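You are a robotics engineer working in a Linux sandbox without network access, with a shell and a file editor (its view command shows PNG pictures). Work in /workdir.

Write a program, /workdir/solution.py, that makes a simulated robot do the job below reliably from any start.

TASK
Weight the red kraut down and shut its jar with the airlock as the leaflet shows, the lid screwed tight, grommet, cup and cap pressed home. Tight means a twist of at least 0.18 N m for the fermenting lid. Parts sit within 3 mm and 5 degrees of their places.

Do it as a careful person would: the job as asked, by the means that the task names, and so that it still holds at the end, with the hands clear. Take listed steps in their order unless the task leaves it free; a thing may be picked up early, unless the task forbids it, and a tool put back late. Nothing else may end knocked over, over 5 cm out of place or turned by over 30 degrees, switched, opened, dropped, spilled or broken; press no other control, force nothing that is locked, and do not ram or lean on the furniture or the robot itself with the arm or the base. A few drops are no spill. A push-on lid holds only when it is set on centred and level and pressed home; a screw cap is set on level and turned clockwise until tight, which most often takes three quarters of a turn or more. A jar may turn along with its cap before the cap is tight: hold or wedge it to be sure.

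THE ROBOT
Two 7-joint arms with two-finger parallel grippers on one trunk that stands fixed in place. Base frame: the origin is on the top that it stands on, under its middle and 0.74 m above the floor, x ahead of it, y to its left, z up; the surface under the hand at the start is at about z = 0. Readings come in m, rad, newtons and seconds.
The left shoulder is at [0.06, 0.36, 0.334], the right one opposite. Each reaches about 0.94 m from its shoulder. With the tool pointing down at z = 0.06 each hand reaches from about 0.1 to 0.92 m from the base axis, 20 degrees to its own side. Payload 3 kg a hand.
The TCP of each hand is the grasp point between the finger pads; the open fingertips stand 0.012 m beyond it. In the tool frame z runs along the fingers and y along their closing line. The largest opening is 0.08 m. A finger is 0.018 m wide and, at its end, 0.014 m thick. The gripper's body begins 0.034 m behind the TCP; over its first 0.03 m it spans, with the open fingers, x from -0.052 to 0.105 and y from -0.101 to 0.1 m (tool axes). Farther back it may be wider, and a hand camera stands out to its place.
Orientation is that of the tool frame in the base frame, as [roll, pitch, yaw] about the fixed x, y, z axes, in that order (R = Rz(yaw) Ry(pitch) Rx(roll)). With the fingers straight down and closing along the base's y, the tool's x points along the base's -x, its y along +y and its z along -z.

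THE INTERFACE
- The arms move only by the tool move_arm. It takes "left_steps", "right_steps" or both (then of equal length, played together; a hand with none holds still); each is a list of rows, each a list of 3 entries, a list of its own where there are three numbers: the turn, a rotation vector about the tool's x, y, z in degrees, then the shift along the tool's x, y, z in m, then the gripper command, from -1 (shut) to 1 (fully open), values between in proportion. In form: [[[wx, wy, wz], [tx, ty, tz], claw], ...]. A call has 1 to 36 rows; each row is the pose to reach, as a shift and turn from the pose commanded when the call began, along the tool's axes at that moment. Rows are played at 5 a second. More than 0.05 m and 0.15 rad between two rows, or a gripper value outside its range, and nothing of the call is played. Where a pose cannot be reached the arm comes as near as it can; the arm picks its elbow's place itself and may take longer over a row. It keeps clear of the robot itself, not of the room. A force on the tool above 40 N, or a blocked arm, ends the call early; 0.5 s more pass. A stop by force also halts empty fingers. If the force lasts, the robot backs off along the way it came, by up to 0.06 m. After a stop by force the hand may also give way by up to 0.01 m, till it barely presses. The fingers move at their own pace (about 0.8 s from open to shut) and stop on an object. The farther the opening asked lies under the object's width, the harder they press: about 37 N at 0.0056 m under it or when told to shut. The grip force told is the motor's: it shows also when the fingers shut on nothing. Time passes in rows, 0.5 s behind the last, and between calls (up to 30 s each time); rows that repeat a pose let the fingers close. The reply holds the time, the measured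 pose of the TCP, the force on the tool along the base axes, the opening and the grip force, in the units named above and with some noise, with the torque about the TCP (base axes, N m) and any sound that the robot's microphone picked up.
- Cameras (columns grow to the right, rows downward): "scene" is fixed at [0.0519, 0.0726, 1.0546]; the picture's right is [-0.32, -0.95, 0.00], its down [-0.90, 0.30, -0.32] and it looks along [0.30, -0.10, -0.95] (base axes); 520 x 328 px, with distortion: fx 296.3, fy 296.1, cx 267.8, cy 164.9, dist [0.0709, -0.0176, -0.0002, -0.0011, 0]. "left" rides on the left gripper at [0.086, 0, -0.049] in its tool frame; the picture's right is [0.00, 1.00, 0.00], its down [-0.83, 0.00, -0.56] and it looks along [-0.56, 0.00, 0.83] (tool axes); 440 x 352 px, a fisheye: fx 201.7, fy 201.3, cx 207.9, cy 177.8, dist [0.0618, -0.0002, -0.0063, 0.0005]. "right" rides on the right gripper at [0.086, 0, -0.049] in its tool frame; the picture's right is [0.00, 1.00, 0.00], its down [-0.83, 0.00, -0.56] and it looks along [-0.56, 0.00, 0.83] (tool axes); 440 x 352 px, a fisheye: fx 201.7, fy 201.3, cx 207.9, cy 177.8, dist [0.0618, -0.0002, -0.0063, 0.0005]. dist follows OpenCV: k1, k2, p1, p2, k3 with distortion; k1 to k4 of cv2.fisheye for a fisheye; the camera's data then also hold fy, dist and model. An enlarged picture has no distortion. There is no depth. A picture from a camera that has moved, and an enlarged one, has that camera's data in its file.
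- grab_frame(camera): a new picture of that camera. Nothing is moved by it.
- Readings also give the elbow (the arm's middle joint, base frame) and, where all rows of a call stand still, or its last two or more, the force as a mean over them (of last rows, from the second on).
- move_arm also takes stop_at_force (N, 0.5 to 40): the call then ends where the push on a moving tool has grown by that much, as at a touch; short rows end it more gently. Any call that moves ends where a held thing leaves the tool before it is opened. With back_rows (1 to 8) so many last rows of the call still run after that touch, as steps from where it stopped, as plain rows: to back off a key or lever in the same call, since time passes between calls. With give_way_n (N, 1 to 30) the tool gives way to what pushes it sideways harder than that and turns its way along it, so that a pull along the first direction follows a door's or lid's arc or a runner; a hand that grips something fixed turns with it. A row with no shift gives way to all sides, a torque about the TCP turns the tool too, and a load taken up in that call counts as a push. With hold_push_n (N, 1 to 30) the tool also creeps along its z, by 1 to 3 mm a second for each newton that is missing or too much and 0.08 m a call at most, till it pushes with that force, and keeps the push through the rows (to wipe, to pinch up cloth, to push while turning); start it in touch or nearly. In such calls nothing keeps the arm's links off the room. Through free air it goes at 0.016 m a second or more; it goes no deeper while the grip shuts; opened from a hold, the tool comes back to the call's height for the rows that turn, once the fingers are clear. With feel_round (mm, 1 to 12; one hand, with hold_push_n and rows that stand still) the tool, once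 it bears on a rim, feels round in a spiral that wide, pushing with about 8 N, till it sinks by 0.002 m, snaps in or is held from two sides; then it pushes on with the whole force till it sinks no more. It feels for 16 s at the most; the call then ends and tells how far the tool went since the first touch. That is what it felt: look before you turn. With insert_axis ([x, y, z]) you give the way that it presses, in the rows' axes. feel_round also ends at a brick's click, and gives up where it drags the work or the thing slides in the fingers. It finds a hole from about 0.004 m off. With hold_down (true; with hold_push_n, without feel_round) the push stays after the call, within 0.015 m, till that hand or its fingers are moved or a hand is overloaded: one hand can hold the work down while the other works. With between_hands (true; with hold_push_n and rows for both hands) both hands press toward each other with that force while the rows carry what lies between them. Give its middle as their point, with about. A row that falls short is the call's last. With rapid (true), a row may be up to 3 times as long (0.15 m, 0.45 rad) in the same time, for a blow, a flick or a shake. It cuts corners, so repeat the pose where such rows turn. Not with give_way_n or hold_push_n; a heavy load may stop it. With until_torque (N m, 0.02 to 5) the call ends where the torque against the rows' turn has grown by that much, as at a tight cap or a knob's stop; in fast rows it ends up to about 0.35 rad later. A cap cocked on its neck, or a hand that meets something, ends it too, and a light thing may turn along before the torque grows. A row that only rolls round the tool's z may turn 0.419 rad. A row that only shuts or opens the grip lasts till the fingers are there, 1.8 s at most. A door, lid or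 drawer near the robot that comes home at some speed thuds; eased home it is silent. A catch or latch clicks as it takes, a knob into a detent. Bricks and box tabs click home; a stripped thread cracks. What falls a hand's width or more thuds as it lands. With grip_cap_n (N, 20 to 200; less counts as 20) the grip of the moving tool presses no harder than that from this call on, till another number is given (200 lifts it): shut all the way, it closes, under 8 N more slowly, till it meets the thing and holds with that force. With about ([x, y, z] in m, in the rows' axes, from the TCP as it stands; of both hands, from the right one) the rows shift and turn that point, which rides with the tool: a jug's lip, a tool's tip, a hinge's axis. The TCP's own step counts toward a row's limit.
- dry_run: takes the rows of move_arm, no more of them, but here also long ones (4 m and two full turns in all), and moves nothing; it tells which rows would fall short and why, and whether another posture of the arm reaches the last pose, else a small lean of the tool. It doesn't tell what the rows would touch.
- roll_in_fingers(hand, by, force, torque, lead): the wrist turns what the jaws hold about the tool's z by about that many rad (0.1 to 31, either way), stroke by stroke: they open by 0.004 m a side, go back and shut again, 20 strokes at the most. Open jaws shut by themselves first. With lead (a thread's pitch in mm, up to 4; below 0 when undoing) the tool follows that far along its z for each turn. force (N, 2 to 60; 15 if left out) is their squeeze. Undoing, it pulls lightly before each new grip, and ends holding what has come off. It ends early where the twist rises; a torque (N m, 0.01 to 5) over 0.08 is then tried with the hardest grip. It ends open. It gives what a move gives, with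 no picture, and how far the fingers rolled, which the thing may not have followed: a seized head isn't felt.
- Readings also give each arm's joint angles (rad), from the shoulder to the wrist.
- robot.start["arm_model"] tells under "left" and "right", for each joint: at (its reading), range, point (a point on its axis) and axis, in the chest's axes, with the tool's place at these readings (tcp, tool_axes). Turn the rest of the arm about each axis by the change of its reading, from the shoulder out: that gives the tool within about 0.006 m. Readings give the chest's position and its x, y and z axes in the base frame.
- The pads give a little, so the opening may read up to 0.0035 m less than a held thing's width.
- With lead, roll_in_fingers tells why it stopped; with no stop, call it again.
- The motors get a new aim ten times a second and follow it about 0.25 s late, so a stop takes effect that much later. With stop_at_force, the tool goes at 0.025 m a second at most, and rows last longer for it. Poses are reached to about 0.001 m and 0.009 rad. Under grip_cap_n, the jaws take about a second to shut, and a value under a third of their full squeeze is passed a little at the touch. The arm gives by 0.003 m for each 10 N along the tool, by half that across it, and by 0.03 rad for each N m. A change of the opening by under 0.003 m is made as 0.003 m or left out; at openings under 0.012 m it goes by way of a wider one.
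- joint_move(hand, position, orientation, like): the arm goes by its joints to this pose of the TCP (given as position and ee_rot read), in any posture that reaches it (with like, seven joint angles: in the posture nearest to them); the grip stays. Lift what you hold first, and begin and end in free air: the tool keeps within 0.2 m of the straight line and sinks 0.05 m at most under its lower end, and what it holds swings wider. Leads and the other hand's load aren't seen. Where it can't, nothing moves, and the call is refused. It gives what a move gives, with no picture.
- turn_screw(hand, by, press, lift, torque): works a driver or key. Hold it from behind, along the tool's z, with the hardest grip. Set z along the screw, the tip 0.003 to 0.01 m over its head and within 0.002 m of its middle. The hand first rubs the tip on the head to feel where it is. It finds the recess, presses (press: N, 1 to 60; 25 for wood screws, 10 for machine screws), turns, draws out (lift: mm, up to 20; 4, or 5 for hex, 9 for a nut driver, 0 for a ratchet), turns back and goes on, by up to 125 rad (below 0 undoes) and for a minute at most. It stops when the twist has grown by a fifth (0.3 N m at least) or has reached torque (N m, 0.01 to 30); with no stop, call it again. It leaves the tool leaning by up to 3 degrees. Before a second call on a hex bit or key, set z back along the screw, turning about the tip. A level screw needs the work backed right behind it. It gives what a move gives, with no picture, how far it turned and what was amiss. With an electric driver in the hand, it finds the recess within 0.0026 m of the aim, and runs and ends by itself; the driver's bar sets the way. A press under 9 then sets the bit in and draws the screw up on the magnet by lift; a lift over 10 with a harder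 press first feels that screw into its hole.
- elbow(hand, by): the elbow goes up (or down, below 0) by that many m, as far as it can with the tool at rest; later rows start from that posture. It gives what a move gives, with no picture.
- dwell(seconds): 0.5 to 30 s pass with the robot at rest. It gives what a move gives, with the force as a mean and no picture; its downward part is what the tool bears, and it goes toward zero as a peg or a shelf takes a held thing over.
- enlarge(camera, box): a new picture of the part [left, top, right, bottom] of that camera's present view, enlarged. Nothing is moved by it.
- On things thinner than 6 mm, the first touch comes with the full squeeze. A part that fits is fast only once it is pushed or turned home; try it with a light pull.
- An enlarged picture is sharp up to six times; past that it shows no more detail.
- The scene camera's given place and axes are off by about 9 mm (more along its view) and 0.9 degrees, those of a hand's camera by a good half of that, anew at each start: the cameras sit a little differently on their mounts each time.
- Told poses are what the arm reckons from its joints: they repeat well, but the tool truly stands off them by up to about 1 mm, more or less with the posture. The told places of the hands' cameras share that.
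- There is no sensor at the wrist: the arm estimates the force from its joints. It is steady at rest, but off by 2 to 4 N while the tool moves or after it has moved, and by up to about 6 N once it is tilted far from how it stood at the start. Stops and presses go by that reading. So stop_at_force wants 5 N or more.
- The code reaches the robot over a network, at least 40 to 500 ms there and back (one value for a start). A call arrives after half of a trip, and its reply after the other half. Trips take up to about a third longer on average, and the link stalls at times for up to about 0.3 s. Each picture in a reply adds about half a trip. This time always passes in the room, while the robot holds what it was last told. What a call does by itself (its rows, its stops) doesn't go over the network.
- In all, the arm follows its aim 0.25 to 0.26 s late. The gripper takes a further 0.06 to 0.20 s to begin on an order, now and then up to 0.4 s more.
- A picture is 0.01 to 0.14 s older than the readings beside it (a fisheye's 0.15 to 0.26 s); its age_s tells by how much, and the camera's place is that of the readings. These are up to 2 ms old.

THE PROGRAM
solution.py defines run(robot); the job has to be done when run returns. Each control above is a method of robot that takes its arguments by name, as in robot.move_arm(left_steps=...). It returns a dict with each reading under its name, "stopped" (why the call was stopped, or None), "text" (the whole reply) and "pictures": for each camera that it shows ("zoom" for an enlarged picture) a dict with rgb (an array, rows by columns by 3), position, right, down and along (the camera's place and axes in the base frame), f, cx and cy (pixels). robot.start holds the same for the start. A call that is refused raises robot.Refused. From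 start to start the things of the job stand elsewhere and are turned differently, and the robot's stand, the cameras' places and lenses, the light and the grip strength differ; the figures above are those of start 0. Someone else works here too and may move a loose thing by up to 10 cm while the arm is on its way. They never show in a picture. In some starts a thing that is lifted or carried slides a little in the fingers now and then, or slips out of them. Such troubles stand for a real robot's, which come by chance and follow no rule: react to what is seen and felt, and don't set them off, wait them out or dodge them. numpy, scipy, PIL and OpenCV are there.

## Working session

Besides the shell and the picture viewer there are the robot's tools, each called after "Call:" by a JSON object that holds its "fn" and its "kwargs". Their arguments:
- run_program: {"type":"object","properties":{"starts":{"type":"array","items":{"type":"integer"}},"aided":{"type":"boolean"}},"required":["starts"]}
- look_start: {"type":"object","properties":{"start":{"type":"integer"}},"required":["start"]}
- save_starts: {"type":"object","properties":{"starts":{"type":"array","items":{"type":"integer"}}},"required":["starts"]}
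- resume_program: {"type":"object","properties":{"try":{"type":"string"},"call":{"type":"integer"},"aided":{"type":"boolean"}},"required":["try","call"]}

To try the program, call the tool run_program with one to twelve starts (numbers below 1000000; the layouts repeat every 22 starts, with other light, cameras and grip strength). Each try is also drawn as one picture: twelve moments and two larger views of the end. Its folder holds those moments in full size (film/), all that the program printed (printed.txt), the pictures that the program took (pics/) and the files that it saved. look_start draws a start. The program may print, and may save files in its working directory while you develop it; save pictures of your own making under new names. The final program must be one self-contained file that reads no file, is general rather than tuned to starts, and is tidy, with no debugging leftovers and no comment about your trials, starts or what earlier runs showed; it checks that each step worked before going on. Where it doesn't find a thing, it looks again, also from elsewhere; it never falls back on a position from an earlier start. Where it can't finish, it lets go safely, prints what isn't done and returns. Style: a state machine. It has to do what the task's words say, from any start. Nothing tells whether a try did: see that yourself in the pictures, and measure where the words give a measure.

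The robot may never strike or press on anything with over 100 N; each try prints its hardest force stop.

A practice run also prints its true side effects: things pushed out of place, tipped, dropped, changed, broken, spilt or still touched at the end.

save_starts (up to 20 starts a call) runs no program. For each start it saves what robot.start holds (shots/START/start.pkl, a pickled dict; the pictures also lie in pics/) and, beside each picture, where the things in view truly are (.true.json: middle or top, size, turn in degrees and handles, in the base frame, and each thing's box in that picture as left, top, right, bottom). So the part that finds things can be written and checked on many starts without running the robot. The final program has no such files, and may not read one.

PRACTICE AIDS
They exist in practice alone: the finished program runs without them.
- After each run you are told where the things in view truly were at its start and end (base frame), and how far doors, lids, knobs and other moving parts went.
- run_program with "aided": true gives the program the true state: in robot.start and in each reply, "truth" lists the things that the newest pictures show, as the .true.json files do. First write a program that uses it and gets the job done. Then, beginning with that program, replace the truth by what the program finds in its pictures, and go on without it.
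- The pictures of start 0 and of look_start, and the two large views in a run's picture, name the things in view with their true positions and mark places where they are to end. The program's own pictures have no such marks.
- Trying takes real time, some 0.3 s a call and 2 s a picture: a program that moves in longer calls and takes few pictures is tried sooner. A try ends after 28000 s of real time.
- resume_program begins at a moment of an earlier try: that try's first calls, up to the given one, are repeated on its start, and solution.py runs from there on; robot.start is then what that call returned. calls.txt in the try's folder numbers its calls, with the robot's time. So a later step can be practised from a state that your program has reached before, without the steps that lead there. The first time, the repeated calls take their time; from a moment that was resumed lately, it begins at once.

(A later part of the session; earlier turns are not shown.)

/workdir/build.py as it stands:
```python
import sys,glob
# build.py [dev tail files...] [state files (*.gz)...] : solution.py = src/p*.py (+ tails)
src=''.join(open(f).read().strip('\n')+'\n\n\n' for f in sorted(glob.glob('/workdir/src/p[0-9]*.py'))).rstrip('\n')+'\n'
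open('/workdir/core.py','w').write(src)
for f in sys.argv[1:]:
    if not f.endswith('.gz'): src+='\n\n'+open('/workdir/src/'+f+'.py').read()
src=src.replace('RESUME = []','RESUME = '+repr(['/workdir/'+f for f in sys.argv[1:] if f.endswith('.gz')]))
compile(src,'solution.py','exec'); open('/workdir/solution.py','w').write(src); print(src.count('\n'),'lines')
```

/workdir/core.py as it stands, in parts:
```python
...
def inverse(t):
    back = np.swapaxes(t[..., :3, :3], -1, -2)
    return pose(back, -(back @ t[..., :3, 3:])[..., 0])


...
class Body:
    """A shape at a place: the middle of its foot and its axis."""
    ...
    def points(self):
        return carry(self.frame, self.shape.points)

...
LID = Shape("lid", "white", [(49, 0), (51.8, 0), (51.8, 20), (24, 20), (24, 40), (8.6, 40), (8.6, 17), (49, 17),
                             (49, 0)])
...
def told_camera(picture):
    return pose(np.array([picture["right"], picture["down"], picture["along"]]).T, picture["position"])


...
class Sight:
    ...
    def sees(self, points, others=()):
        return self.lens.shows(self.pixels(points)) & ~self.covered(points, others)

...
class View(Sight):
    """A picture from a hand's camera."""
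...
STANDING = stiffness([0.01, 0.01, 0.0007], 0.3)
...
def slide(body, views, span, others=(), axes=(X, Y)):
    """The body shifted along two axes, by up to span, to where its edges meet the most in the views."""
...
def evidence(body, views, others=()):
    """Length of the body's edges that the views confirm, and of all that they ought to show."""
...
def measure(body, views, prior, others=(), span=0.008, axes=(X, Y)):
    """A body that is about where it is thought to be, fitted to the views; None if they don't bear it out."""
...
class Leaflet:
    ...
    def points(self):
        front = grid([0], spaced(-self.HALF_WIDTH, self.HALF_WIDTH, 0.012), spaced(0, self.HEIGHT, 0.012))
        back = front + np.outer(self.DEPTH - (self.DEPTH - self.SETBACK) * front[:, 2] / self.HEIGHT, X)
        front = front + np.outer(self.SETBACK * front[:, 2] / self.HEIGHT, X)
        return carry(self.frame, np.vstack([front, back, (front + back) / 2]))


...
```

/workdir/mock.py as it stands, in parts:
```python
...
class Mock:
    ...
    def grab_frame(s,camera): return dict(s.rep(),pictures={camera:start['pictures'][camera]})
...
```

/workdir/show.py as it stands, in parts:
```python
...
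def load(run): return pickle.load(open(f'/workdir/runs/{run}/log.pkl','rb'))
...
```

```bash
cd /workdir && awk '/== screw/,/== check/' runs/056_start110/log.txt | cut -c1-260; echo; awk '/== screw/,/== check/' runs/056_start100/log.txt | cut -c1-260
```

```text
== screw lid cpu46 
  #260 t426 l join position=[0.203, -0.032, 0.197] -> [202.4 -32.7 197.6] F[1.7 0.8 0. ] Tz-0.05 w79.9 g0 dq 0.01 q[ 0.8 -0.2  0.5  2.6  0.1  0.7 -2.3] 
   F45 measure lid v[65] foot [202.6 -31.9 115. ] tilt 0.2 moved [-0.1  0.  -0.4] 0.1deg q0.79 o0.92 err [-0.4  1.  -0. ] tilt 0 
  #264 t430 l move 3r [0. 0. 0.] [0. 0. 0.] c62 -> [202.7 -32.  197.3] F[1.8 0.8 0.5] Tz-0.06 w61.9 g0 
  #265 t431 l move 1r [0. 0. 0.] [-0.1 -0.  24. ] c62 -> [202.6 -32.1 173.2] F[-0.6  2.5 -1. ] Tz0.03 w61.9 g0 
  #267 t437 l move 23r [0. 0. 0.] [ 0.  0. 34.] c62 stop_at_force=6 -> [201.9 -32.  146.7] F[-0.7 -0.5  1. ] Tz-0.15 w61.9 g0 stopped in row 20 (left hand): the force on the tool changed by as much as was asked; the commanded pose now lies on the row's line, a
  #268 t439 l move 3r [0. 0. 0.] [0. 0. 0.] c62 -> [201.9 -32.  146.7] F[-0.6 -0.5  0.8] Tz-0.16 w61.9 g0 
  #269 t440 l move 1r [0. 0. 0.] [-0. -0. -9.] c62 -> [202.1 -31.6 155.4] F[1.5 0.5 0.5] Tz-0.13 w61.9 g0 
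  #270 t443 l move 11r [  -0.    -0.  -214.5] [-0. -0. -0.] c62 -> [202.7 -31.9 155.3] F[ 0.   1.5 -0.7] Tz-0.07 w61.9 g0 
  #271 t445 l move 8r [-0.  0.  0.] [-0. -0. 14.] c62 stop_at_force=5 -> [203.  -32.1 146.7] F[0.4 1.3 1.7] Tz-0.01 w61.9 g0 stopped in row 7 (left hand): the force on the tool changed by as much as was asked; the commanded pose now lies on the row's line, as 
  #272 t447 l move 3r [-0.  0.  0.] [0. 0. 0.] c0 grip_cap_n=40 -> [202.8 -31.9 147. ] F[-0.1  0.8  0.5] Tz-0.07 w47.9 g32 
  #274 t450 l move 1r [-0.  0.  0.] [-0.  -0.   3.7] c0 -> [202.8 -31.9 146.9] F[-2.1  5.9 13.3] Tz-0.07 w47.9 g32 
  #276 t452 l move 1r [-0.  0.  0.] [-0.  -0.   0.6] c0 -> [202.8 -31.9 146.9] F[-2.1  5.3 12.6] Tz-0.06 w47.9 g32 
  #277 t461 l move 35r [ 0.  0. 87.] [0. 0. 1.] c0 until_torque=0.27 -> [203.  -32.3 146. ] F[-3.9  5.5 13.1] Tz-0.01 w47.9 g32 
  #280 t465 l move 1r [-0.  0. -0.] [-0.   0.   0.6] c0 -> [203.1 -32.4 146. ] F[-3.7  5.1 12.8] Tz-0.01 w47.9 g32 
  #281 t473 l move 35r [ 0.  0. 87.] [0. 0. 1.] c0 until_torque=0.27 -> [202.9 -32.6 144.8] F[-1.4  8.5 14.6] Tz0.09 w47.9 g32 
  #284 t483 l move 35r [ 0.  0. 87.] [0. 0. 1.] c0 until_torque=0.27 -> [203.  -32.7 143.7] F[-2.4  3.5 14. ] Tz-0.05 w47.9 g32 
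  #285 t486 l move 3r [ 0. -0. -0.] [0. 0. 0.] c62 -> [203.  -32.6 143.7] F[-0.4  1.6  0.2] Tz-0.06 w61.9 g0 
  #286 t487 l move 1r [ 0. -0. -0.] [-0.  0. -9.] c62 -> [202.2 -32.1 147.4] F[-1.6  1.1 -1. ] Tz-0.08 w61.9 g0 
  #287 t490 l move 14r [  -0.    -0.  -260.6] [-0. -0. -0.] c62 -> [202.2 -31.9 147.7] F[0.9 1.5 0.5] Tz-0.09 w61.9 g0 
  #288 t492 l move 8r [-0.  0. -0.] [-0. -0. 14.] c62 stop_at_force=5 -> [202.  -31.8 143.7] F[1.  1.5 1.1] Tz-0.13 w61.9 g0 stopped in row 4 (left hand): the force on the tool changed by as much as was asked; the commanded pose now lies on the row's line, as 
  #289 t494 l move 3r [-0.  0. -0.] [0. 0. 0.] c0 grip_cap_n=40 -> [202.5 -32.6 144.2] F[-0.3  2.5  4.7] Tz-0.17 w46.8 g32 
  #291 t496 l move 1r [-0.  0. -0.] [-0.  -0.   2.7] c0 -> [202.5 -32.6 144.2] F[-0.4  1.6  9.5] Tz-0.14 w46.8 g32 
  #293 t499 l move 1r [-0.  0. -0.] [-0.  -0.   1.1] c0 -> [202.5 -32.6 144.2] F[-1.   3.3 13. ] Tz-0.17 w46.8 g32 
  #294 t507 l move 35r [ 0.  0. 87.] [0. 0. 1.] c0 until_torque=0.27 -> [202.4 -32.2 143.7] F[0.5 2.9 1.2] Tz0.09 w46.8 g32 stopped in row 23 (left hand): the torque grew by the amount asked; the commanded pose is now the measured one
  #296 t509 l move 1r [0. 0. 0.] [ 0.  -0.   3.9] c0 -> [202.4 -32.2 143.7] F[-1.4  6.9 12.2] Tz0.12 w46.8 g32 
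  #298 t512 l move 1r [0. 0. 0.] [ 0.  -0.   0.6] c0 -> [202.4 -32.3 143.6] F[-1.5  7.  12.2] Tz0.09 w46.8 g32 
  #299 t514 l move 7r [ 0.  0. 10.] [0.  0.  0.1] c0 until_torque=0.27 -> [202.5 -32.3 143.5] F[-2.2  6.2 13.7] Tz-0.01 w46.8 g32 
  #302 t519 l move 7r [ 0.  0. 10.] [0.  0.  0.1] c0 until_torque=0.27 -> [202.7 -32.3 143.4] F[-3.5  7.  13.1] Tz-0.10 w46.8 g32 
  #305 t523 l move 1r [0. 0. 0.] [ 0.  -0.   0.6] c0 -> [202.7 -32.5 143.3] F[-3.9  8.1 15.9] Tz-0.11 w46.8 g32 
  #306 t525 l move 7r [ 0.  0. 10.] [0.  0.  0.1] c0 until_torque=0.27 -> [202.9 -32.5 143.3] F[-3.6  9.7 14.5] Tz-0.09 w46.8 g31 
  #309 t539 l move 35r [ 0.  0. 87.] [0. 0. 1.] c0 until_torque=0.27 -> [203.5 -32.8 142.2] F[ 0.   6.1 16.6] Tz0.00 w46.8 g32 
  #312 t550 l move 35r [ 0.  0. 87.] [0. 0. 1.] c0 until_torque=0.27 -> [203.5 -33.6 141.1] F[ 1.9 -0.6 14.6] Tz-0.18 w46.8 g32 
  #313 t552 l move 3r [0. 0. 0.] [0. 0. 0.] c62 -> [203.5 -33.6 141. ] F[ 1.1 -0.3  1.6] Tz-0.15 w61.9 g0 
  #314 t553 l move 1r [0. 0. 0.] [ 0. -0. -9.] c62 -> [202.2 -32.  145.5] F[-0.7  1.2 -0.8] Tz-0.19 w61.9 g0 
  #315 t557 l move 13r [  -0.   -0. -259.] [-0. -0. -0.] c62 -> [202.2 -31.8 145.2] F[ 0.1  0.9 -1.8] Tz-0.18 w61.9 g0 
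  #316 t558 l move 8r [0. 0. 0.] [ 0.  0. 14.] c62 stop_at_force=5 -> [202.3 -32.3 141. ] F[ 0.8  0.2 -0.3] Tz-0.14 w61.9 g0 stopped in row 4 (left hand): the force on the tool changed by as much as was asked; the commanded pose now lies on the row's line, as 
  #317 t561 l move 3r [0. 0. 0.] [0. 0. 0.] c0 grip_cap_n=40 -> [202.6 -32.9 141. ] F[ 1.6 -4.4 -1.8] Tz-0.13 w47.9 g32 
  #319 t563 l move 1r [0. 0. 0.] [0.  0.  4.3] c0 -> [202.6 -32.9 141. ] F[-1.5  3.2 13.4] Tz-0.13 w47.9 g32 
  #321 t566 l move 1r [0. 0. 0.] [0.  0.  0.9] c0 -> [202.6 -32.9 141. ] F[-1.4  3.6 15. ] Tz-0.08 w47.9 g32 
  #322 t570 l move 35r [ 0.  0. 87.] [0. 0. 1.] c0 until_torque=0.27 -> [202.5 -32.6 140.6] F[0.2 3.7 1.4] Tz-0.23 w47.9 g33 stopped in row 13 (left hand): the torque grew by the amount asked; the commanded pose is now the measured one
  #324 t572 l move 1r [0. 0. 0.] [ 0.  -0.   3.6] c0 -> [202.5 -32.7 140.6] F[-1.4  8.1 11.9] Tz-0.07 w47.9 g32 
  #326 t575 l move 1r [0. 0. 0.] [ 0. -0.  2.] c0 -> [202.5 -32.8 140.6] F[-3.8 10.3 17.4] Tz-0.19 w47.5 g32 
  #327 t576 l move 7r [ 0.  0. 10.] [0.  0.  0.1] c0 until_torque=0.27 -> [202.5 -32.5 140.5] F[-0.1  3.6  0.3] Tz-0.27 w47.5 g32 stopped in row 2 (left hand): the torque grew by the amount asked; the commanded pose is now the measured one
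  #329 t578 l move 1r [0. 0. 0.] [ 0.  -0.   3.9] c0 -> [202.5 -32.6 140.5] F[-1.7  9.2 13.6] Tz-0.32 w47.5 g32 
  #331 t581 l move 1r [0. 0. 0.] [ 0.  -0.   0.6] c0 -> [202.6 -32.7 140.5] F[-1.6  8.5 13.2] Tz-0.18 w47.5 g32 
  #332 t582 l move 7r [ 0.  0. 10.] [0.  0.  0.1] c0 until_torque=0.27 -> [202.4 -32.6 140.5] F[ 1.3 -0.3 -0.3] Tz-0.14 w47.5 g32 stopped in row 3 (left hand): the torque grew by the amount asked; the commanded pose is now the measured one
   FELT -0.5
  #333 t584 l move 3r [0. 0. 0.] [0. 0. 0.] c62 -> [202.4 -32.6 140.5] F[-0.2  1.1 -0.6] Tz-0.14 w61.6 g0 
  #334 t585 l move 3r [0. 0. 0.] [ -0.4   0.1 -40. ] c62 -> [202.4 -32.5 180.7] F[ 1.1 -0.4 -1.6] Tz-0.10 w61.6 g0 
  #335 t587 l move 3r [0. 0. 0.] [0. 0. 0.] c80 -> [202.5 -32.5 180.5] F[ 1.1 -0.4 -1.7] Tz-0.10 w79.6 g0 
== check lid cpu46 

== screw lid cpu59 
  #275 t349 l join position=[0.275, 0.05, 0.197] -> [274.5  50.3 197.7] F[ 1.  -1.4 -0.5] Tz0.21 w79.9 g0 dq 0.04 q[ 0.5 -0.3  0.5  2.8  0.2  0.7 -3.1] 
   F47 measure lid v[75] foot [275.   50.4 115.4] tilt 0.1 moved [0.2 0.4 0.3] 0.1deg q0.81 o0.92 err [0.1 0.4 0.4] tilt 0 
  #279 t352 l move 3r [0. 0. 0.] [0. 0. 0.] c62 -> [274.5  50.4 197.4] F[ 1.1 -1.5 -0.5] Tz0.21 w61.9 g0 
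  #280 t352 l move 1r [0. 0. 0.] [-0.1 -0.4 24. ] c62 -> [274.5  50.4 173.2] F[ 1.4 -1.4 -1. ] Tz0.14 w61.9 g0 
  #282 t358 l move 23r [0. 0. 0.] [ 0. -0. 34.] c62 stop_at_force=6 -> [275.4  50.3 146.9] F[ 0.3 -0.5  0.2] Tz0.16 w61.9 g0 stopped in row 20 (left hand): the force on the tool changed by as much as was asked; the commanded pose now lies on the row's line, as
  #283 t359 l move 3r [0. 0. 0.] [0. 0. 0.] c62 -> [275.3  50.3 146.9] F[ 0.1 -0.4  0.3] Tz0.17 w61.9 g0 
  #284 t360 l move 1r [0. 0. 0.] [-0.  0. -9.] c62 -> [274.6  50.7 156. ] F[ 1.8 -1.  -0.9] Tz-0.04 w61.9 g0 
  #285 t363 l move 14r [  -0.    -0.  -265.1] [-0. -0. -0.] c62 -> [274.6  50.7 156. ] F[-0.6 -1.6  0.1] Tz0.11 w61.9 g0 
  #286 t365 l move 8r [-0.  0.  0.] [-0. -0. 14.] c62 stop_at_force=5 -> [274.7  50.3 147. ] F[ 0.  -2.7  0. ] Tz0.11 w61.9 g0 stopped in row 7 (left hand): the force on the tool changed by as much as was asked; the commanded pose now lies on the row's line, a
  #287 t367 l move 3r [-0.  0.  0.] [0. 0. 0.] c0 grip_cap_n=40 -> [274.9  50.  147.1] F[-0.2 -2.1 -0.3] Tz0.11 w47.6 g33 
  #289 t369 l move 1r [-0.  0.  0.] [-0.  -0.   3.9] c0 -> [274.9  50.  147.1] F[-4.1  1.6 12.2] Tz0.09 w47.6 g33 
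  #291 t378 l move 35r [ 0.  0. 87.] [0. 0. 1.] c0 until_torque=0.27 -> [275.3  49.8 146. ] F[-6.1  1.9 22.9] Tz-0.10 w47.6 g33 
  #293 t380 l move 1r [-0.  0. -0.] [-0.  0.  3.] c0 -> [275.2  49.7 146. ] F[-3.1  5.6 20.5] Tz0.07 w47.6 g33 
  #295 t382 l move 1r [-0.  0. -0.] [-0.   0.   0.6] c0 -> [275.2  49.6 146. ] F[ 1.1  0.5 -0.9] Tz0.01 w47.6 g33 stopped in row 1 (left hand): the force on the tool passed its limit at 42 N (the readings are from after the stop); the commanded pose is now the
  #296 t392 l move 35r [ 0.  0. 87.] [0. 0. 1.] c0 until_torque=0.27 -> [275.   49.7 144.9] F[ 0.7 -0.8  1. ] Tz0.05 w47.6 g33 
  #298 t394 l move 1r [0. 0. 0.] [-0.  -0.   3.9] c0 -> [275.   49.7 144.9] F[-3.5  2.1 12.5] Tz0.03 w47.6 g33 
  #300 t395 l move 1r [0. 0. 0.] [-0.  -0.   0.6] c0 -> [275.   49.7 144.8] F[-3.7  3.5 16. ] Tz0.05 w47.6 g33 
  #301 t403 l move 35r [ 0.  0. 87.] [0. 0. 1.] c0 until_torque=0.27 -> [275.1  49.9 144. ] F[-4.8  5.  14.9] Tz-0.05 w47.6 g33 
  #302 t406 l move 3r [0. 0. 0.] [0. 0. 0.] c62 -> [275.1  49.9 144. ] F[-0.2 -0.1 -0.3] Tz-0.09 w61.5 g0 
  #303 t407 l move 1r [0. 0. 0.] [ 0. -0. -9.] c62 -> [275.2  49.9 148.6] F[ 0.4  0.5 -1.2] Tz-0.07 w61.5 g0 
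  #304 t410 l move 14r [  -0.    -0.  -260.1] [-0. -0. -0.] c62 -> [275.8  49.7 148. ] F[0.4 0.1 0.4] Tz0.21 w61.5 g0 
  #305 t411 l move 8r [0. 0. 0.] [ 0. -0. 14.] c62 stop_at_force=5 -> [275.1  49.3 144.1] F[ 0.1 -0.7  1. ] Tz0.12 w61.5 g0 stopped in row 4 (left hand): the force on the tool changed by as much as was asked; the commanded pose now lies on the row's line, as f
  #306 t413 l move 3r [0. 0. 0.] [0. 0. 0.] c0 grip_cap_n=40 -> [275.   49.4 144.1] F[-0.2 -0.9  1.2] Tz0.12 w46.6 g33 
  #308 t415 l move 1r [0. 0. 0.] [ 0.  -0.   3.6] c0 -> [275.1  49.4 144.1] F[-3.8  2.3 10.9] Tz0.10 w46.6 g33 
  #310 t416 l move 1r [0. 0. 0.] [ 0.  -0.   0.9] c0 -> [275.1  49.3 144.1] F[-5.   2.7 12.8] Tz-0.03 w46.6 g33 
  #311 t428 l move 35r [ 0.  0. 87.] [0. 0. 1.] c0 until_torque=0.27 -> [275.5  49.4 143. ] F[-0.8  4.6 16.3] Tz0.06 w46.6 g33 
  #313 t430 l move 1r [0. 0. 0.] [-0.  -0.   0.8] c0 -> [275.6  49.2 143.1] F[-6.6  6.  19.6] Tz0.10 w46.6 g33 
  #315 t432 l move 1r [0. 0. 0.] [ 0.   0.  -2.4] c0 -> [275.7  49.1 143.1] F[-2.   1.6  8. ] Tz-0.05 w46.6 g33 
  #316 t443 l move 35r [ 0.  0. 87.] [0. 0. 1.] c0 until_torque=0.27 -> [276.   49.  142.2] F[ 4.9 -1.4  4.3] Tz0.09 w46.6 g33 
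  #318 t445 l move 1r [0. 0. 0.] [-0. -0.  2.] c0 -> [276.2  48.9 142.2] F[ 0.7 -0.8 13.4] Tz-0.09 w46.6 g33 
  #320 t447 l move 1r [0. 0. 0.] [ 0.   0.  -1.9] c0 -> [276.4  48.8 142.2] F[-0.2 -1.8  6.4] Tz-0.10 w46.2 g33 
  #321 t458 l move 35r [ 0.  0. 87.] [0. 0. 1.] c0 until_torque=0.27 -> [276.2  48.5 141.1] F[ 0.5 -2.7  8.3] Tz-0.05 w46.2 g32 
  #322 t460 l move 3r [0. 0. 0.] [0. 0. 0.] c62 -> [276.2  48.6 141.1] F[-0.1 -1.3 -0.4] Tz-0.04 w62.6 g0 
  #323 t460 l move 1r [0. 0. 0.] [ 0. -0. -9.] c62 -> [275.3  50.  147.2] F[-0.5 -1.7 -1.6] Tz-0.08 w62.6 g0 
  #324 t464 l move 14r [  -0.    -0.  -260.8] [-0. -0. -0.] c62 -> [275.6  50.1 146.7] F[ 0.  -1.1  0.6] Tz-0.13 w62.6 g0 
  #325 t465 l move 8r [0. 0. 0.] [ 0. -0. 14.] c62 stop_at_force=5 -> [275.4  50.  141.2] F[ 0.8 -1.1  0.4] Tz0.09 w62.6 g0 stopped in row 5 (left hand): the force on the tool changed by as much as was asked; the commanded pose now lies on the row's line, as f
  #326 t467 l move 3r [0. 0. 0.] [0. 0. 0.] c0 grip_cap_n=40 -> [275.6  48.9 141.2] F[ 1.8 -4.8  0.4] Tz0.02 w47.9 g33 
  #328 t469 l move 1r [0. 0. 0.] [ 0.  -0.   3.8] c0 -> [275.6  48.9 141.2] F[-2.5  2.6 12.6] Tz-0.02 w47.9 g33 
  #330 t474 l move 35r [ 0.  0. 87.] [0. 0. 1.] c0 until_torque=0.27 -> [275.8  48.9 140.8] F[ 0.6 -1.7  0.3] Tz-0.06 w47.6 g33 stopped in row 10 (left hand): the torque grew by the amount asked; the commanded pose is now the measured one
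  #332 t475 l move 1r [0. 0. 0.] [0.  0.  3.6] c0 -> [275.8  48.9 140.8] F[-5.3  5.7 17. ] Tz0.01 w47.6 g33 
  #334 t477 l move 1r [0. 0. 0.] [0.  0.  1.3] c0 -> [275.9  48.8 140.8] F[-7.8  7.8 24.5] Tz-0.06 w47.6 g33 
  #335 t478 l move 7r [ 0.  0. 10.] [0.  0.  0.1] c0 until_torque=0.27 -> [276.   48.6 140.7] F[-0.7  0.6  3.8] Tz0.29 w47.6 g33 stopped in row 3 (left hand): the torque grew by the amount asked; the commanded pose is now the measured one
  #337 t480 l move 1r [0. 0. 0.] [ 0.  -0.   2.6] c0 -> [276.   48.4 140.7] F[ 1.6 -3.   0.3] Tz0.26 w47.6 g33 
  #339 t482 l move 1r [0. 0. 0.] [ 0.  -0.   2.8] c0 -> [276.2  48.1 140.8] F[-8.8 11.1 28.1] Tz0.06 w47.6 g33 
  #340 t483 l move 7r [ 0.  0. 10.] [0.  0.  0.1] c0 until_torque=0.27 -> [276.5  48.1 140.8] F[-2.5  2.6  5.7] Tz0.17 w47.6 g33 stopped in row 5 (left hand): the force on the tool passed its limit at 40 N (the readings are from after the stop); the commanded 
  #342 t485 l move 1r [0. 0. 0.] [ 0.  -0.   2.4] c0 -> [276.6  47.8 140.8] F[-4.9  3.   7.3] Tz-0.19 w47.6 g34 
  #344 t487 l move 1r [0. 0. 0.] [ 0.  -0.   2.8] c0 -> [276.5  47.4 141. ] F[-9.1  8.6 24.4] Tz0.05 w47.6 g32 
  #345 t489 l move 7r [ 0.  0. 10.] [0.  0.  0.1] c0 until_torque=0.27 -> [277.3  47.  140.9] F[-5.9  1.7 16.7] Tz-0.14 w47.6 g32 stopped in row 6 (left hand): the torque grew by the amount asked; the commanded pose is now the measured one
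   FELT -0.1
  #346 t490 l move 3r [0. 0. 0.] [0. 0. 0.] c62 -> [277.2  47.2 140.9] F[ 0.  -1.3  1.7] Tz0.11 w61.5 g0 
  #347 t491 l move 3r [0. 0. 0.] [  0.  -0. -40.] c62 -> [277.7  47.4 181.2] F[-0.1 -1.2  1.1] Tz-0.02 w61.5 g0 
  #348 t492 l move 3r [0. 0. 0.] [0. 0. 0.] c80 -> [277.7  47.4 181.1] F[-0.1 -1.1  1. ] Tz-0.02 w79.6 g0 
== check lid cpu59 
```

```bash
cd /workdir && cat > solution.py <<'E'
def run(robot):
    print(robot.start['text'][:900] if 'text' in robot.start else '')
    seen = {t['name']: t for t in robot.start.get('truth', [])}
    for cam in ('scene', 'left', 'right'):
        seen.update({t['name']: t for t in robot.grab_frame(camera=cam).get('truth', [])})
    for n, t in seen.items():
        if n in ('kraut jar', 'packing disc', 'pickling weight', 'jar seal', 'fermenting lid'):
            print(n, t['centre'], t['yaw'], t['tilt'])
E
```

```text
(no output)
```

Call:
{"fn": "resume_program", "kwargs": {"try": "055_start110", "call": 257, "aided": true}}

```text
start 110: the program ran to its end; ended at 411 s after 3 calls; force stops 0; side effects: none; picture: runs/057_start110/film.png
truly, at the start (base frame, m): kraut jar middle [0.203, -0.033, 0.061], turned 104.0 degrees; packing disc middle [0.189, 0.237, 0.025], turned -22.0 degrees; pickling weight middle [0.391, 0.299, 0.024], turned 140.0 degrees; jar seal middle [0.381, 0.149, 0.015], turned 173.0 degrees; airlock bell middle [0.321, -0.121, 0.029], turned 38.0 degrees; fermenting lid middle [0.274, -0.221, 0.03], turned 113.0 degrees; rubber grommet middle [0.257, -0.387, 0.01], turned 78.0 degrees; airlock cup middle [0.391, -0.134, 0.028], turned -114.0 degrees; airlock cap middle [0.405, -0.231, 0.023], turned 75.0 degrees; kraut jar leaflet middle [0.57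, 0.0, 0.133], turned -90.0 degrees; blue t-shirt middle [0.285, -0.566, 0.028], its own corners (two of the hem, then the upper outer ends) [[0.222, -0.548, 0.002], [0.251, -0.635, 0.002], [0.281, -0.662, 0.001], [0.241, -0.484, 0.001]], the middle of its top edge [0.385, -0.587, 0.002], 20% lying open
truly, at the end (base frame, m): kraut jar middle [0.203, -0.032, 0.061], turned 104.0 degrees; packing disc middle [0.203, -0.033, 0.103], turned 0.0 degrees; pickling weight middle [0.204, -0.033, 0.106], turned -135.0 degrees; airlock bell middle [0.321, -0.121, 0.029], turned 38.0 degrees; fermenting lid middle [0.203, -0.032, 0.135], turned 142.0 degrees; rubber grommet middle [0.257, -0.387, 0.01], turned 78.0 degrees; airlock cup middle [0.394, -0.135, 0.027], turned -34.0 degrees; airlock cap middle [0.405, -0.231, 0.023], turned 75.0 degrees; kraut jar parts board middle [0.315, -0.23, 0.015], turned -90.0 degrees; kraut jar parts board middle [0.315, 0.23, 0.005], turned -90.0 degrees; kraut jar leaflet middle [0.57, 0.0, 0.133], turned -90.0 degrees; blue t-shirt middle [0.285, -0.566, 0.028], its own corners (two of the hem, then the upper outer ends) [[0.222, -0.548, 0.002], [0.251, -0.635, 0.002], [0.281, -0.662, 0.001], [0.241, -0.484, 0.001]], the middle of its top edge [0.385, -0.587, 0.002], 20% lying open
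1.61 times; it has an f, cx and cy of its own
kraut jar [0.203, -0.032, 0.061] 104.0 0
packing disc [0.203, -0.033, 0.103] 0.0 0
pickling weight [0.204, -0.033, 0.106] -135.0 0
jar seal [0.203, -0.032, 0.119] -97.0 0
fermenting lid [0.203, -0.032, 0.135] 142.0 0
```

Call:
{"fn": "resume_program", "kwargs": {"try": "055_start110", "call": 346, "aided": true}}

```text
start 110: the program ran to its end; ended at 594 s after 3 calls; force stops 2, the hardest at 55 N; side effects: none; picture: runs/058_start110/film.png
truly, at the start (base frame, m): kraut jar middle [0.203, -0.033, 0.061], turned 104.0 degrees; packing disc middle [0.189, 0.237, 0.025], turned -22.0 degrees; pickling weight middle [0.391, 0.299, 0.024], turned 140.0 degrees; jar seal middle [0.381, 0.149, 0.015], turned 173.0 degrees; airlock bell middle [0.321, -0.121, 0.029], turned 38.0 degrees; fermenting lid middle [0.274, -0.221, 0.03], turned 113.0 degrees; rubber grommet middle [0.257, -0.387, 0.01], turned 78.0 degrees; airlock cup middle [0.391, -0.134, 0.028], turned -114.0 degrees; airlock cap middle [0.405, -0.231, 0.023], turned 75.0 degrees; kraut jar leaflet middle [0.57, 0.0, 0.133], turned -90.0 degrees; blue t-shirt middle [0.285, -0.566, 0.028], its own corners (two of the hem, then the upper outer ends) [[0.222, -0.548, 0.002], [0.251, -0.635, 0.002], [0.281, -0.662, 0.001], [0.241, -0.484, 0.001]], the middle of its top edge [0.385, -0.587, 0.002], 20% lying open
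truly, at the end (base frame, m): kraut jar middle [0.204, -0.032, 0.061], turned 81.0 degrees; packing disc middle [0.204, -0.032, 0.103], turned -23.0 degrees; pickling weight middle [0.205, -0.032, 0.106], turned -158.0 degrees; airlock bell middle [0.321, -0.121, 0.029], turned 38.0 degrees; fermenting lid middle [0.204, -0.032, 0.129], turned -50.0 degrees; rubber grommet middle [0.257, -0.387, 0.01], turned 78.0 degrees; airlock cup middle [0.394, -0.135, 0.027], turned -34.0 degrees; airlock cap middle [0.405, -0.231, 0.023], turned 75.0 degrees; kraut jar parts board middle [0.315, -0.23, 0.015], turned -90.0 degrees; blue t-shirt middle [0.285, -0.566, 0.028], its own corners (two of the hem, then the upper outer ends) [[0.222, -0.548, 0.002], [0.251, -0.635, 0.002], [0.281, -0.662, 0.001], [0.241, -0.484, 0.001]], the middle of its top edge [0.385, -0.587, 0.002], 20% lying open; kraut jar parts board middle [0.315, 0.23, 0.005], turned -90.0 degrees; kraut jar leaflet middle [0.57, 0.0, 0.133], turned -90.0 degrees
2.07 times; it has an f, cx and cy of its own
kraut jar [0.204, -0.032, 0.061] 81.0 0
packing disc [0.204, -0.032, 0.103] -23.0 0
pickling weight [0.205, -0.032, 0.106] -158.0 0
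fermenting lid [0.204, -0.032, 0.129] -50.0 0
```

```bash
cd /workdir && python3 build.py && cmp solution.py final_055.py && sed -n 140,230p src/p2a_view.py; sed -n 1,75p src/p2b_find.py; cat runs/055_start110/pics/000_left.json; cat runs/055_start110/pics/012_zoom.json
```

```text
1964 lines
            down, right = np.gradient(cv2.GaussianBlur(self.rgb, (0, 0), blur), axis=(0, 1))
            self.maps[blur] = np.stack([dot(right, right) - dot(down, down), 2 * dot(right, down),
                                        dot(right, right) + dot(down, down)], -1) * (2.5 * blur) ** 2
        even, odd, power = np.moveaxis(sample(self.maps[blur], pixels), -1, 0)
        x, y = normals.T
        square = np.maximum(even * (x * x - y * y) + odd * 2 * x * y - 0.6 * power, 0) / 0.4
        return np.sqrt(square) / (np.sqrt(power) + 25) * self.lens.shows(pixels)

    def at(self, image, points):
        return sample(image, self.pixels(points)[:, None])[:, 0]


def sample(image, pixels):
    """The image at an array (rows, columns, 2) of pixels."""
    return np.concatenate([cv2.remap(image, part, None, cv2.INTER_LINEAR, borderMode=cv2.BORDER_REPLICATE)
                           for part in np.array_split(pixels.astype(np.float32), len(pixels) // 30000 + 1)])


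def profiles(image, pixels, normals, offsets):
    """The image along each normal, averaged a little along the edge."""
    lines = pixels[:, None] + offsets[:, None] * normals[:, None]
    beside = (normals[:, ::-1] * [-1, 1])[:, None]
    return sum(sample(image, lines + step * beside) for step in (-1.5, 0, 1.5)) / 3


def peaks(response, offsets):
    """Offset and height of each line's best peak, near ones preferred; height 0 where it has none."""
    inner = response[:, 1:-1]
    ranked = inner * (inner >= response[:, :-2]) * (inner >= response[:, 2:])
    ranked = ranked * np.exp(-(offsets[1:-1] / offsets[-1]) ** 2)
    best, lines = ranked.argmax(1) + 1, np.arange(len(response))
    a, b, c = (response[lines, best + i] for i in (-1, 0, 1))
    fine = np.clip(0.5 * (a - c) / np.minimum(a - 2 * b + c, -1e-6), -1, 1)
    return offsets[best] + fine * (offsets[1] - offsets[0]), b * (ranked.max(1) > 0)


def nearest_edges(image, pixels, normals, reach):
    """Offset (pixels) and contrast of the colour edge that each normal crosses within reach."""
    offsets = np.arange(-np.ceil(reach) - 1.5, np.ceil(reach) + 1.6, 0.5)
    lines = profiles(image, pixels, normals, offsets)
    return peaks(norm(lines[:, 4:] - lines[:, :-4]), offsets[2:-2])


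def finger_edges(opening):
    segments = [BODY_EDGE] + [(edge + Y * opening / 2) * [1, side, 1] for edge in FINGER_EDGES for side in (1, -1)]
    part = np.linspace(0, 1, 8)[:, None]
    return (np.vstack([a + (b - a) * part for a, b in segments]),
            np.repeat([unit(b - a) for a, b in segments], len(part), 0))


def calibrate(shots, mount):
    """The camera's pose on the tool from pictures of the fingers, and the share of edges that fit it."""
    offsets = MM * grid(spaced(-12, 12, 1), spaced(-12, 12, 1), spaced(-27, 27, 3)) @ mount[:3, :3].T
    score = 0
    for picture, opening in shots:
        view = View(picture, np.eye(4), mount, opening)
        points, tangents = (rows[1::3] for rows in finger_edges(opening))
        normals = view.normals(points, tangents)[1]
        grey = cv2.GaussianBlur(np.sqrt(view.rgb.mean(2)), (0, 0), 1.5)
        slope = sample(np.stack(np.gradient(grey)[::-1], -1), view.pixels(points - offsets[:, None]))
        score = score + np.minimum(abs(dot(slope, normals)), 0.4).sum(1)
    mount = shift(offsets[score.argmax()]) @ mount
    for reach in (8, 6, 4, 3, 2, 2):
        rows, misses = [], []
        for picture, opening in shots:
            view = View(picture, np.eye(4), mount, opening)
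            points, tangents = finger_edges(opening)
            pixels, normals, slope = view.normals(points, tangents)
            miss, contrast = nearest_edges(view.rgb, pixels, normals, reach)
            good = view.lens.shows(pixels, 4) & (contrast > 8)
            rows.append(np.c_[slope, np.cross(points, slope)][good])
            misses.append(miss[good])
        step, misses = robust_step(np.vstack(rows), np.concatenate(misses), reach / 4, np.eye(6) * 100, np.zeros(6))
        mount = inverse(pose(Rotation.from_rotvec(step[3:]).as_matrix(), step[:3])) @ mount
    return mount, (abs(misses) < 0.6).sum() / (len(shots) * len(points))


def robust_step(rows, misses, spread, prior, drift, weights=1.0):
    """Least squares that plays down outliers, with prior rows pulling the drift back to zero."""
    step = np.zeros(rows.shape[1])
    for width in (3, 2, 1, 1, 1):
        trust = weights / (1 + ((misses - rows @ step) / (spread * width)) ** 2) ** 2 / spread ** 2
        step = np.linalg.solve((rows.T * trust) @ rows + prior.T @ prior,
                               (rows.T * trust) @ misses - prior.T @ prior @ drift)
    return step, misses - rows @ step


# ---------------------------------------------------------------- finding and measuring

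def stiffness(shift_spread, turn_degrees, axes=np.eye(3)):
    """Prior rows for a fit: how far a body may shift along, and turn about, the given axes."""
    spreads = np.r_[np.broadcast_to(shift_spread, 3), np.radians(np.broadcast_to(turn_degrees, 3))]
    return np.kron(np.eye(2), axes.T) / spreads[:, None]


LOOSE = stiffness([0.03, 0.03, 0.005], 12)
STANDING = stiffness([0.01, 0.01, 0.0007], 0.3)


def seen_edges(body, view, others):
    """The body's edge points that the view shows, with their pixels, normals and slopes."""
    points, tangents = body.edges(view.eye, max(6 / view.scale(body.middle), 0.001))
    keep = np.isinf(body.first_hit(points, unit(view.eye - points), 0.0005)) & view.sees(points, others)
    return (points[keep], *view.normals(points[keep], tangents[keep]))


def outline_misses(body, view, pixels, normals, reach):
    """For edge points on the body's outline, the offset to where its colour ends, and how clearly."""
    inside = [np.isfinite(body.first_hit(view.eye[None], view.rays(pixels + side * normals))) for side in (-1, 1)]
    offsets = np.linspace(-1.5, 1.5, 37) * max(reach, 4)
    sums = np.cumsum(profiles(view.likeness(body.shape.colour), pixels, normals, offsets), 1)
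    drop = (2 * sums[:, 5:-5] - sums[:, :-10] - sums[:, 10:]) / 5 * (1.0 * inside[0] - inside[1])[:, None]
    return peaks(np.maximum(drop, 0), (offsets[5:-5] + offsets[6:-4]) / 2)


def fit(body, views, prior, reaches, others=()):
    """The body moved onto its edges in the views: by colour while the reach is long, then by contrast."""
    start = body
    for reach in MM * np.array(reaches):
        rows, misses, weights = [np.zeros((0, 6))], [[]], [[]]
        for view in views:
            points, pixels, normals, slope = seen_edges(body, view, others)
            scale = view.scale(body.middle)
            if len(points) < 8:
                continue
            if reach > 0.0026:
                miss, strength = outline_misses(body, view, pixels, normals, reach * scale)
                weight = ramp(strength, 0.15, 0.5)
            else:
                miss, strength = nearest_edges(view.rgb, pixels, normals, max(reach * scale, 1.5))
                weight = ramp(strength, 3, 20)
            rows.append(np.c_[slope, np.cross(points - body.middle, slope)] / scale)
            misses.append(miss / scale)
            weights.append(weight * 30 / max(len(points), 60))
        drift = np.r_[body.middle - start.middle, np.cross(start.axis, body.axis)]
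        step = robust_step(np.vstack(rows), np.concatenate(misses), reach / 3, prior, drift, np.concatenate(weights))[0]
        body = Body.around(body.shape, body.middle + step[:3], Rotation.from_rotvec(step[3:]).apply(body.axis))
    return body


FAR, NEAR, FINE = (14, 10, 7, 4, 3), (5, 3), (2, 1.4, 1, 0.7, 0.6)


def slide(body, views, span, others=(), axes=(X, Y)):
    """The body shifted along two axes, by up to span, to where its edges meet the most in the views."""
    while span > 0.0015:
        step = max(span / 12, 0.0004)
        offsets = grid(*[spaced(-span, span, step)] * 2) @ np.array(axes)
        score = -1e-3 * norm(offsets)
        for view in views:
            points, _, normals, _ = seen_edges(body, view, others)
            if len(points):
                pick = slice(None, None, len(points) // 120 + 1)
                pixels = view.pixels(points[pick] + offsets[:, None])
                score = score + view.edge_strength(pixels, normals[pick], 0.5 * step * view.scale(body.middle)).mean(1)
        body, span = body.moved(shift(offsets[score.argmax()])), step
    return body


def evidence(body, views, others=()):
    """Length of the body's edges that the views confirm, and of all that they ought to show."""
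    found = total = 1e-6
{"position": [0.4692, 0.0601, 0.3972], "right": [-0.0028, 1.0, 0.0021], "down": [0.8277, 0.0012, 0.5611], "along": [0.5611, 0.0033, -0.8277], "f": 201.7, "cx": 207.9, "cy": 177.8, "fy": 201.3, "dist": [0.0618, -0.0002, -0.0063, 0.0005], "model": "fisheye", "age_s": 0.22}{"position": [0.2679, 0.2986, 0.4077], "right": [-0.0001, 1.0, 0.0038], "down": [0.9775, -0.0008, 0.211], "along": [0.211, 0.0038, -0.9775], "f": 236.1, "cx": 217.1, "cy": 120.8, "age_s": 0.229}
```

```bash
cd /workdir && cat > track.py <<'E'
import sys,glob,json,pickle,numpy as np,cv2
from core import *
np.set_printoptions(precision=1,suppress=True)
def views(run,dev):
    d=pickle.load(open(f'runs/{dev}/log.pkl','rb')); M={}
    for st,side,a,n,tr in d['store']:
        if not st.startswith('prepare') and abs(np.linalg.det(a[2][:3,:3])-1)<1e-3: M[side]=(inverse(a[1])@told_camera(a[0]),a[2],a[4])
    side='left'
    for f in sorted(glob.glob(f'runs/{run}/pics/*.png')):
        kind=f[:-4].split('_')[-1]
        if kind=='scene': continue
        if kind!='zoom': side=kind
        p=json.load(open(f[:-3]+'json')); p['rgb']=cv2.imread(f)[...,::-1]
        told,mount,gain=M[side]
        yield int(f.split('/')[-1][:3]),side,kind,View(p,told_camera(p)@inverse(told),mount,0.08,gain)
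if __name__=='__main__':
    run,dev,x,y,n0=sys.argv[1:6]; xy=np.array([float(x),float(y)])
    for n,side,kind,v in views(run,dev):
        if n<int(n0): continue
        best=None
        for z in (0.109,0.115):
            b=Body(LID,[*xy,z])
            if v.sees(b.points()).mean()<0.5: continue
            b=measure(slide(b,[v],0.015),[v],STANDING,(),0.004)
            if b:
                q=np.divide(*evidence(b,[v]))
                if not best or q>best[0]: best=q,b
        if best and best[0]>0.5: print(n,side,kind,best[1].foot*1e3,f'{best[0]:.2f}'); xy=best[1].foot[:2]
E
python3 track.py 055_start110 056_start110 .203 -.032 280; echo; python3 track.py 055_start104 056_start104 .342 -.111 260
```

```text
286 left zoom [201.2 -34.4 115.4] 0.91
287 left zoom [201.2 -34.4 115.4] 0.93
291 left zoom [202.3 -31.6 115. ] 0.82
292 left zoom [202.3 -31.6 115. ] 0.81
297 left zoom [201.6 -31.5 114.8] 0.82
391 left zoom [205.8 -38.6 109.3] 0.78
392 left zoom [205.9 -38.6 109.2] 0.85
396 left zoom [208.1 -39.7 109. ] 0.83
398 left zoom [208.  -39.7 108.9] 0.82
522 right right [208.4 -39.9 108.4] 0.76
523 right zoom [208.5 -39.9 108.6] 0.78
527 right zoom [208.4 -39.7 108.7] 0.80
539 right zoom [210.1 -42.1 108.8] 0.77
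542 right zoom [210.3 -40.8 108.6] 0.68
543 right zoom [210.3 -40.8 108.8] 0.81
565 right zoom [209.6 -42.7 108.6] 0.73
569 right zoom [207.9 -39.7 108.5] 0.71
570 right zoom [208.  -39.7 108.6] 0.80
601 right zoom [209.3 -42.9 108.8] 0.64
615 right zoom [209.6 -42.6 109. ] 0.71
616 right zoom [209.5 -42.6 109. ] 0.70
620 right zoom [208.8 -39.7 108.9] 0.63
621 right zoom [208.8 -39.8 108.9] 0.69
625 right zoom [207.8 -39.6 108.6] 0.67
643 right zoom [209.5 -42.7 109.1] 0.71
644 right zoom [209.5 -42.8 109. ] 0.70
648 right zoom [208.8 -39.4 108.8] 0.66
649 right zoom [208.7 -39.4 108.7] 0.72
653 right right [209.5 -43.  108.8] 0.71
680 left left [206.  -38.  109.4] 0.67
681 left zoom [206.1 -38.1 109.4] 0.75
685 left zoom [206.2 -38.  108.9] 0.72
697 left zoom [206.2 -41.  109.2] 0.67
698 left zoom [206.2 -41.  109.7] 0.73
702 left zoom [206.9 -38.1 109.2] 0.64
703 left zoom [206.9 -38.1 109.3] 0.74
728 left left [205.5 -40.4 109.5] 0.69
729 left zoom [205.7 -40.4 109.5] 0.76
733 left zoom [205.8 -40.4 109.1] 0.69
744 left zoom [206.5 -40.9 109.4] 0.60
745 left zoom [206.5 -40.8 109.6] 0.66
750 left zoom [207.2 -38.2 109. ] 0.61
771 left zoom [206.1 -40.9 109.6] 0.62
772 left zoom [206.2 -40.7 109.9] 0.65
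777 left zoom [207.3 -38.  109.1] 0.51
778 left zoom [207.2 -38.  109.1] 0.62

279 left zoom [ 341.7 -112.1  114.5] 0.93
280 left zoom [ 341.7 -112.1  114.5] 0.95
284 left zoom [ 343.4 -110.5  115.3] 0.76
285 left zoom [ 343.5 -110.5  115.2] 0.75
289 left zoom [ 343.3 -110.8  115. ] 0.74
408 left zoom [ 336.7 -127.3  108.5] 0.87
409 left zoom [ 336.7 -127.2  108.5] 0.87
413 left zoom [ 338.5 -126.   108.8] 0.73
414 left zoom [ 338.5 -126.   108.8] 0.71
419 left left [ 337.8 -127.5  109.5] 0.87
423 left zoom [ 336.1 -126.   108.7] 0.82
424 left left [ 336.4 -126.1  108.9] 0.79
428 left zoom [ 336.4 -126.7  108.4] 0.93
429 left zoom [ 336.3 -126.7  108.4] 0.96
432 left zoom [ 337.7 -127.5  109. ] 0.78
433 left zoom [ 337.8 -127.5  109. ] 0.81
514 right right [ 338.2 -125.8  108.9] 0.90
515 right zoom [ 338.1 -125.7  108.8] 0.83
519 right zoom [ 338.2 -125.9  108.6] 0.69
531 right zoom [ 337.5 -126.5  109.1] 0.77
535 right zoom [ 338.2 -125.   108.6] 0.64
536 right zoom [ 338.1 -125.1  108.5] 0.74
559 right zoom [ 338.  -126.5  108.9] 0.79
563 right zoom [ 338.  -124.9  108.6] 0.65
564 right zoom [ 338.  -125.   108.7] 0.74
568 right right [ 337.9 -127.   109.3] 0.84
591 right right [ 337.7 -126.7  109.2] 0.69
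614 right right [ 337.3 -126.4  109.2] 0.66
638 left left [ 336.5 -127.3  108.4] 0.72
659 left left [ 337.1 -125.8  108.9] 0.64
664 right right [ 335.6 -127.4  114.8] 0.68
666 right right [ 333.6 -124.2  114.9] 0.66
668 right right [ 336.1 -129.1  109.2] 0.58
671 right right [ 338.1 -126.8  109. ] 0.72
723 right zoom [ 337.8 -125.2  108.3] 0.85
731 right zoom [ 337.  -125.8  109.1] 0.52
750 right zoom [ 338.3 -125.9  109.3] 0.69
751 right zoom [ 338.3 -125.9  109.3] 0.70
755 right zoom [ 338.  -124.9  108.8] 0.65
756 right zoom [ 338.  -125.   108.9] 0.67
761 right zoom [ 337.2 -126.   109. ] 0.64
781 right zoom [ 338.1 -126.5  109.1] 0.72
782 right zoom [ 338.1 -126.4  109. ] 0.69
786 right zoom [ 338.1 -125.   108.7] 0.64
787 right zoom [ 338.  -125.   108.7] 0.69
814 right right [ 337.9 -125.   109.2] 0.61
815 right zoom [ 337.9 -125.2  109.1] 0.67
819 right zoom [ 338.1 -125.2  108.9] 0.69
830 right zoom [ 337.5 -126.7  109.1] 0.65
831 right zoom [ 337.5 -126.7  109.1] 0.76
835 right zoom [ 337.5 -126.4  109.1] 0.65
866 left left [ 336.2 -126.5  109.1] 0.70
867 left zoom [ 336.2 -126.6  109.1] 0.66
871 left zoom [ 336.3 -126.6  108.9] 0.65
881 left zoom [ 336.4 -127.   108.6] 0.62
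882 left zoom [ 336.4 -127.   108.6] 0.64
886 left zoom [ 336.  -125.8  109.2] 0.70
890 left zoom [ 336.2 -126.7  108.8] 0.58
910 left zoom [ 336.3 -125.7  109. ] 0.63
914 left zoom [ 336.8 -127.9  109.1] 0.67
```

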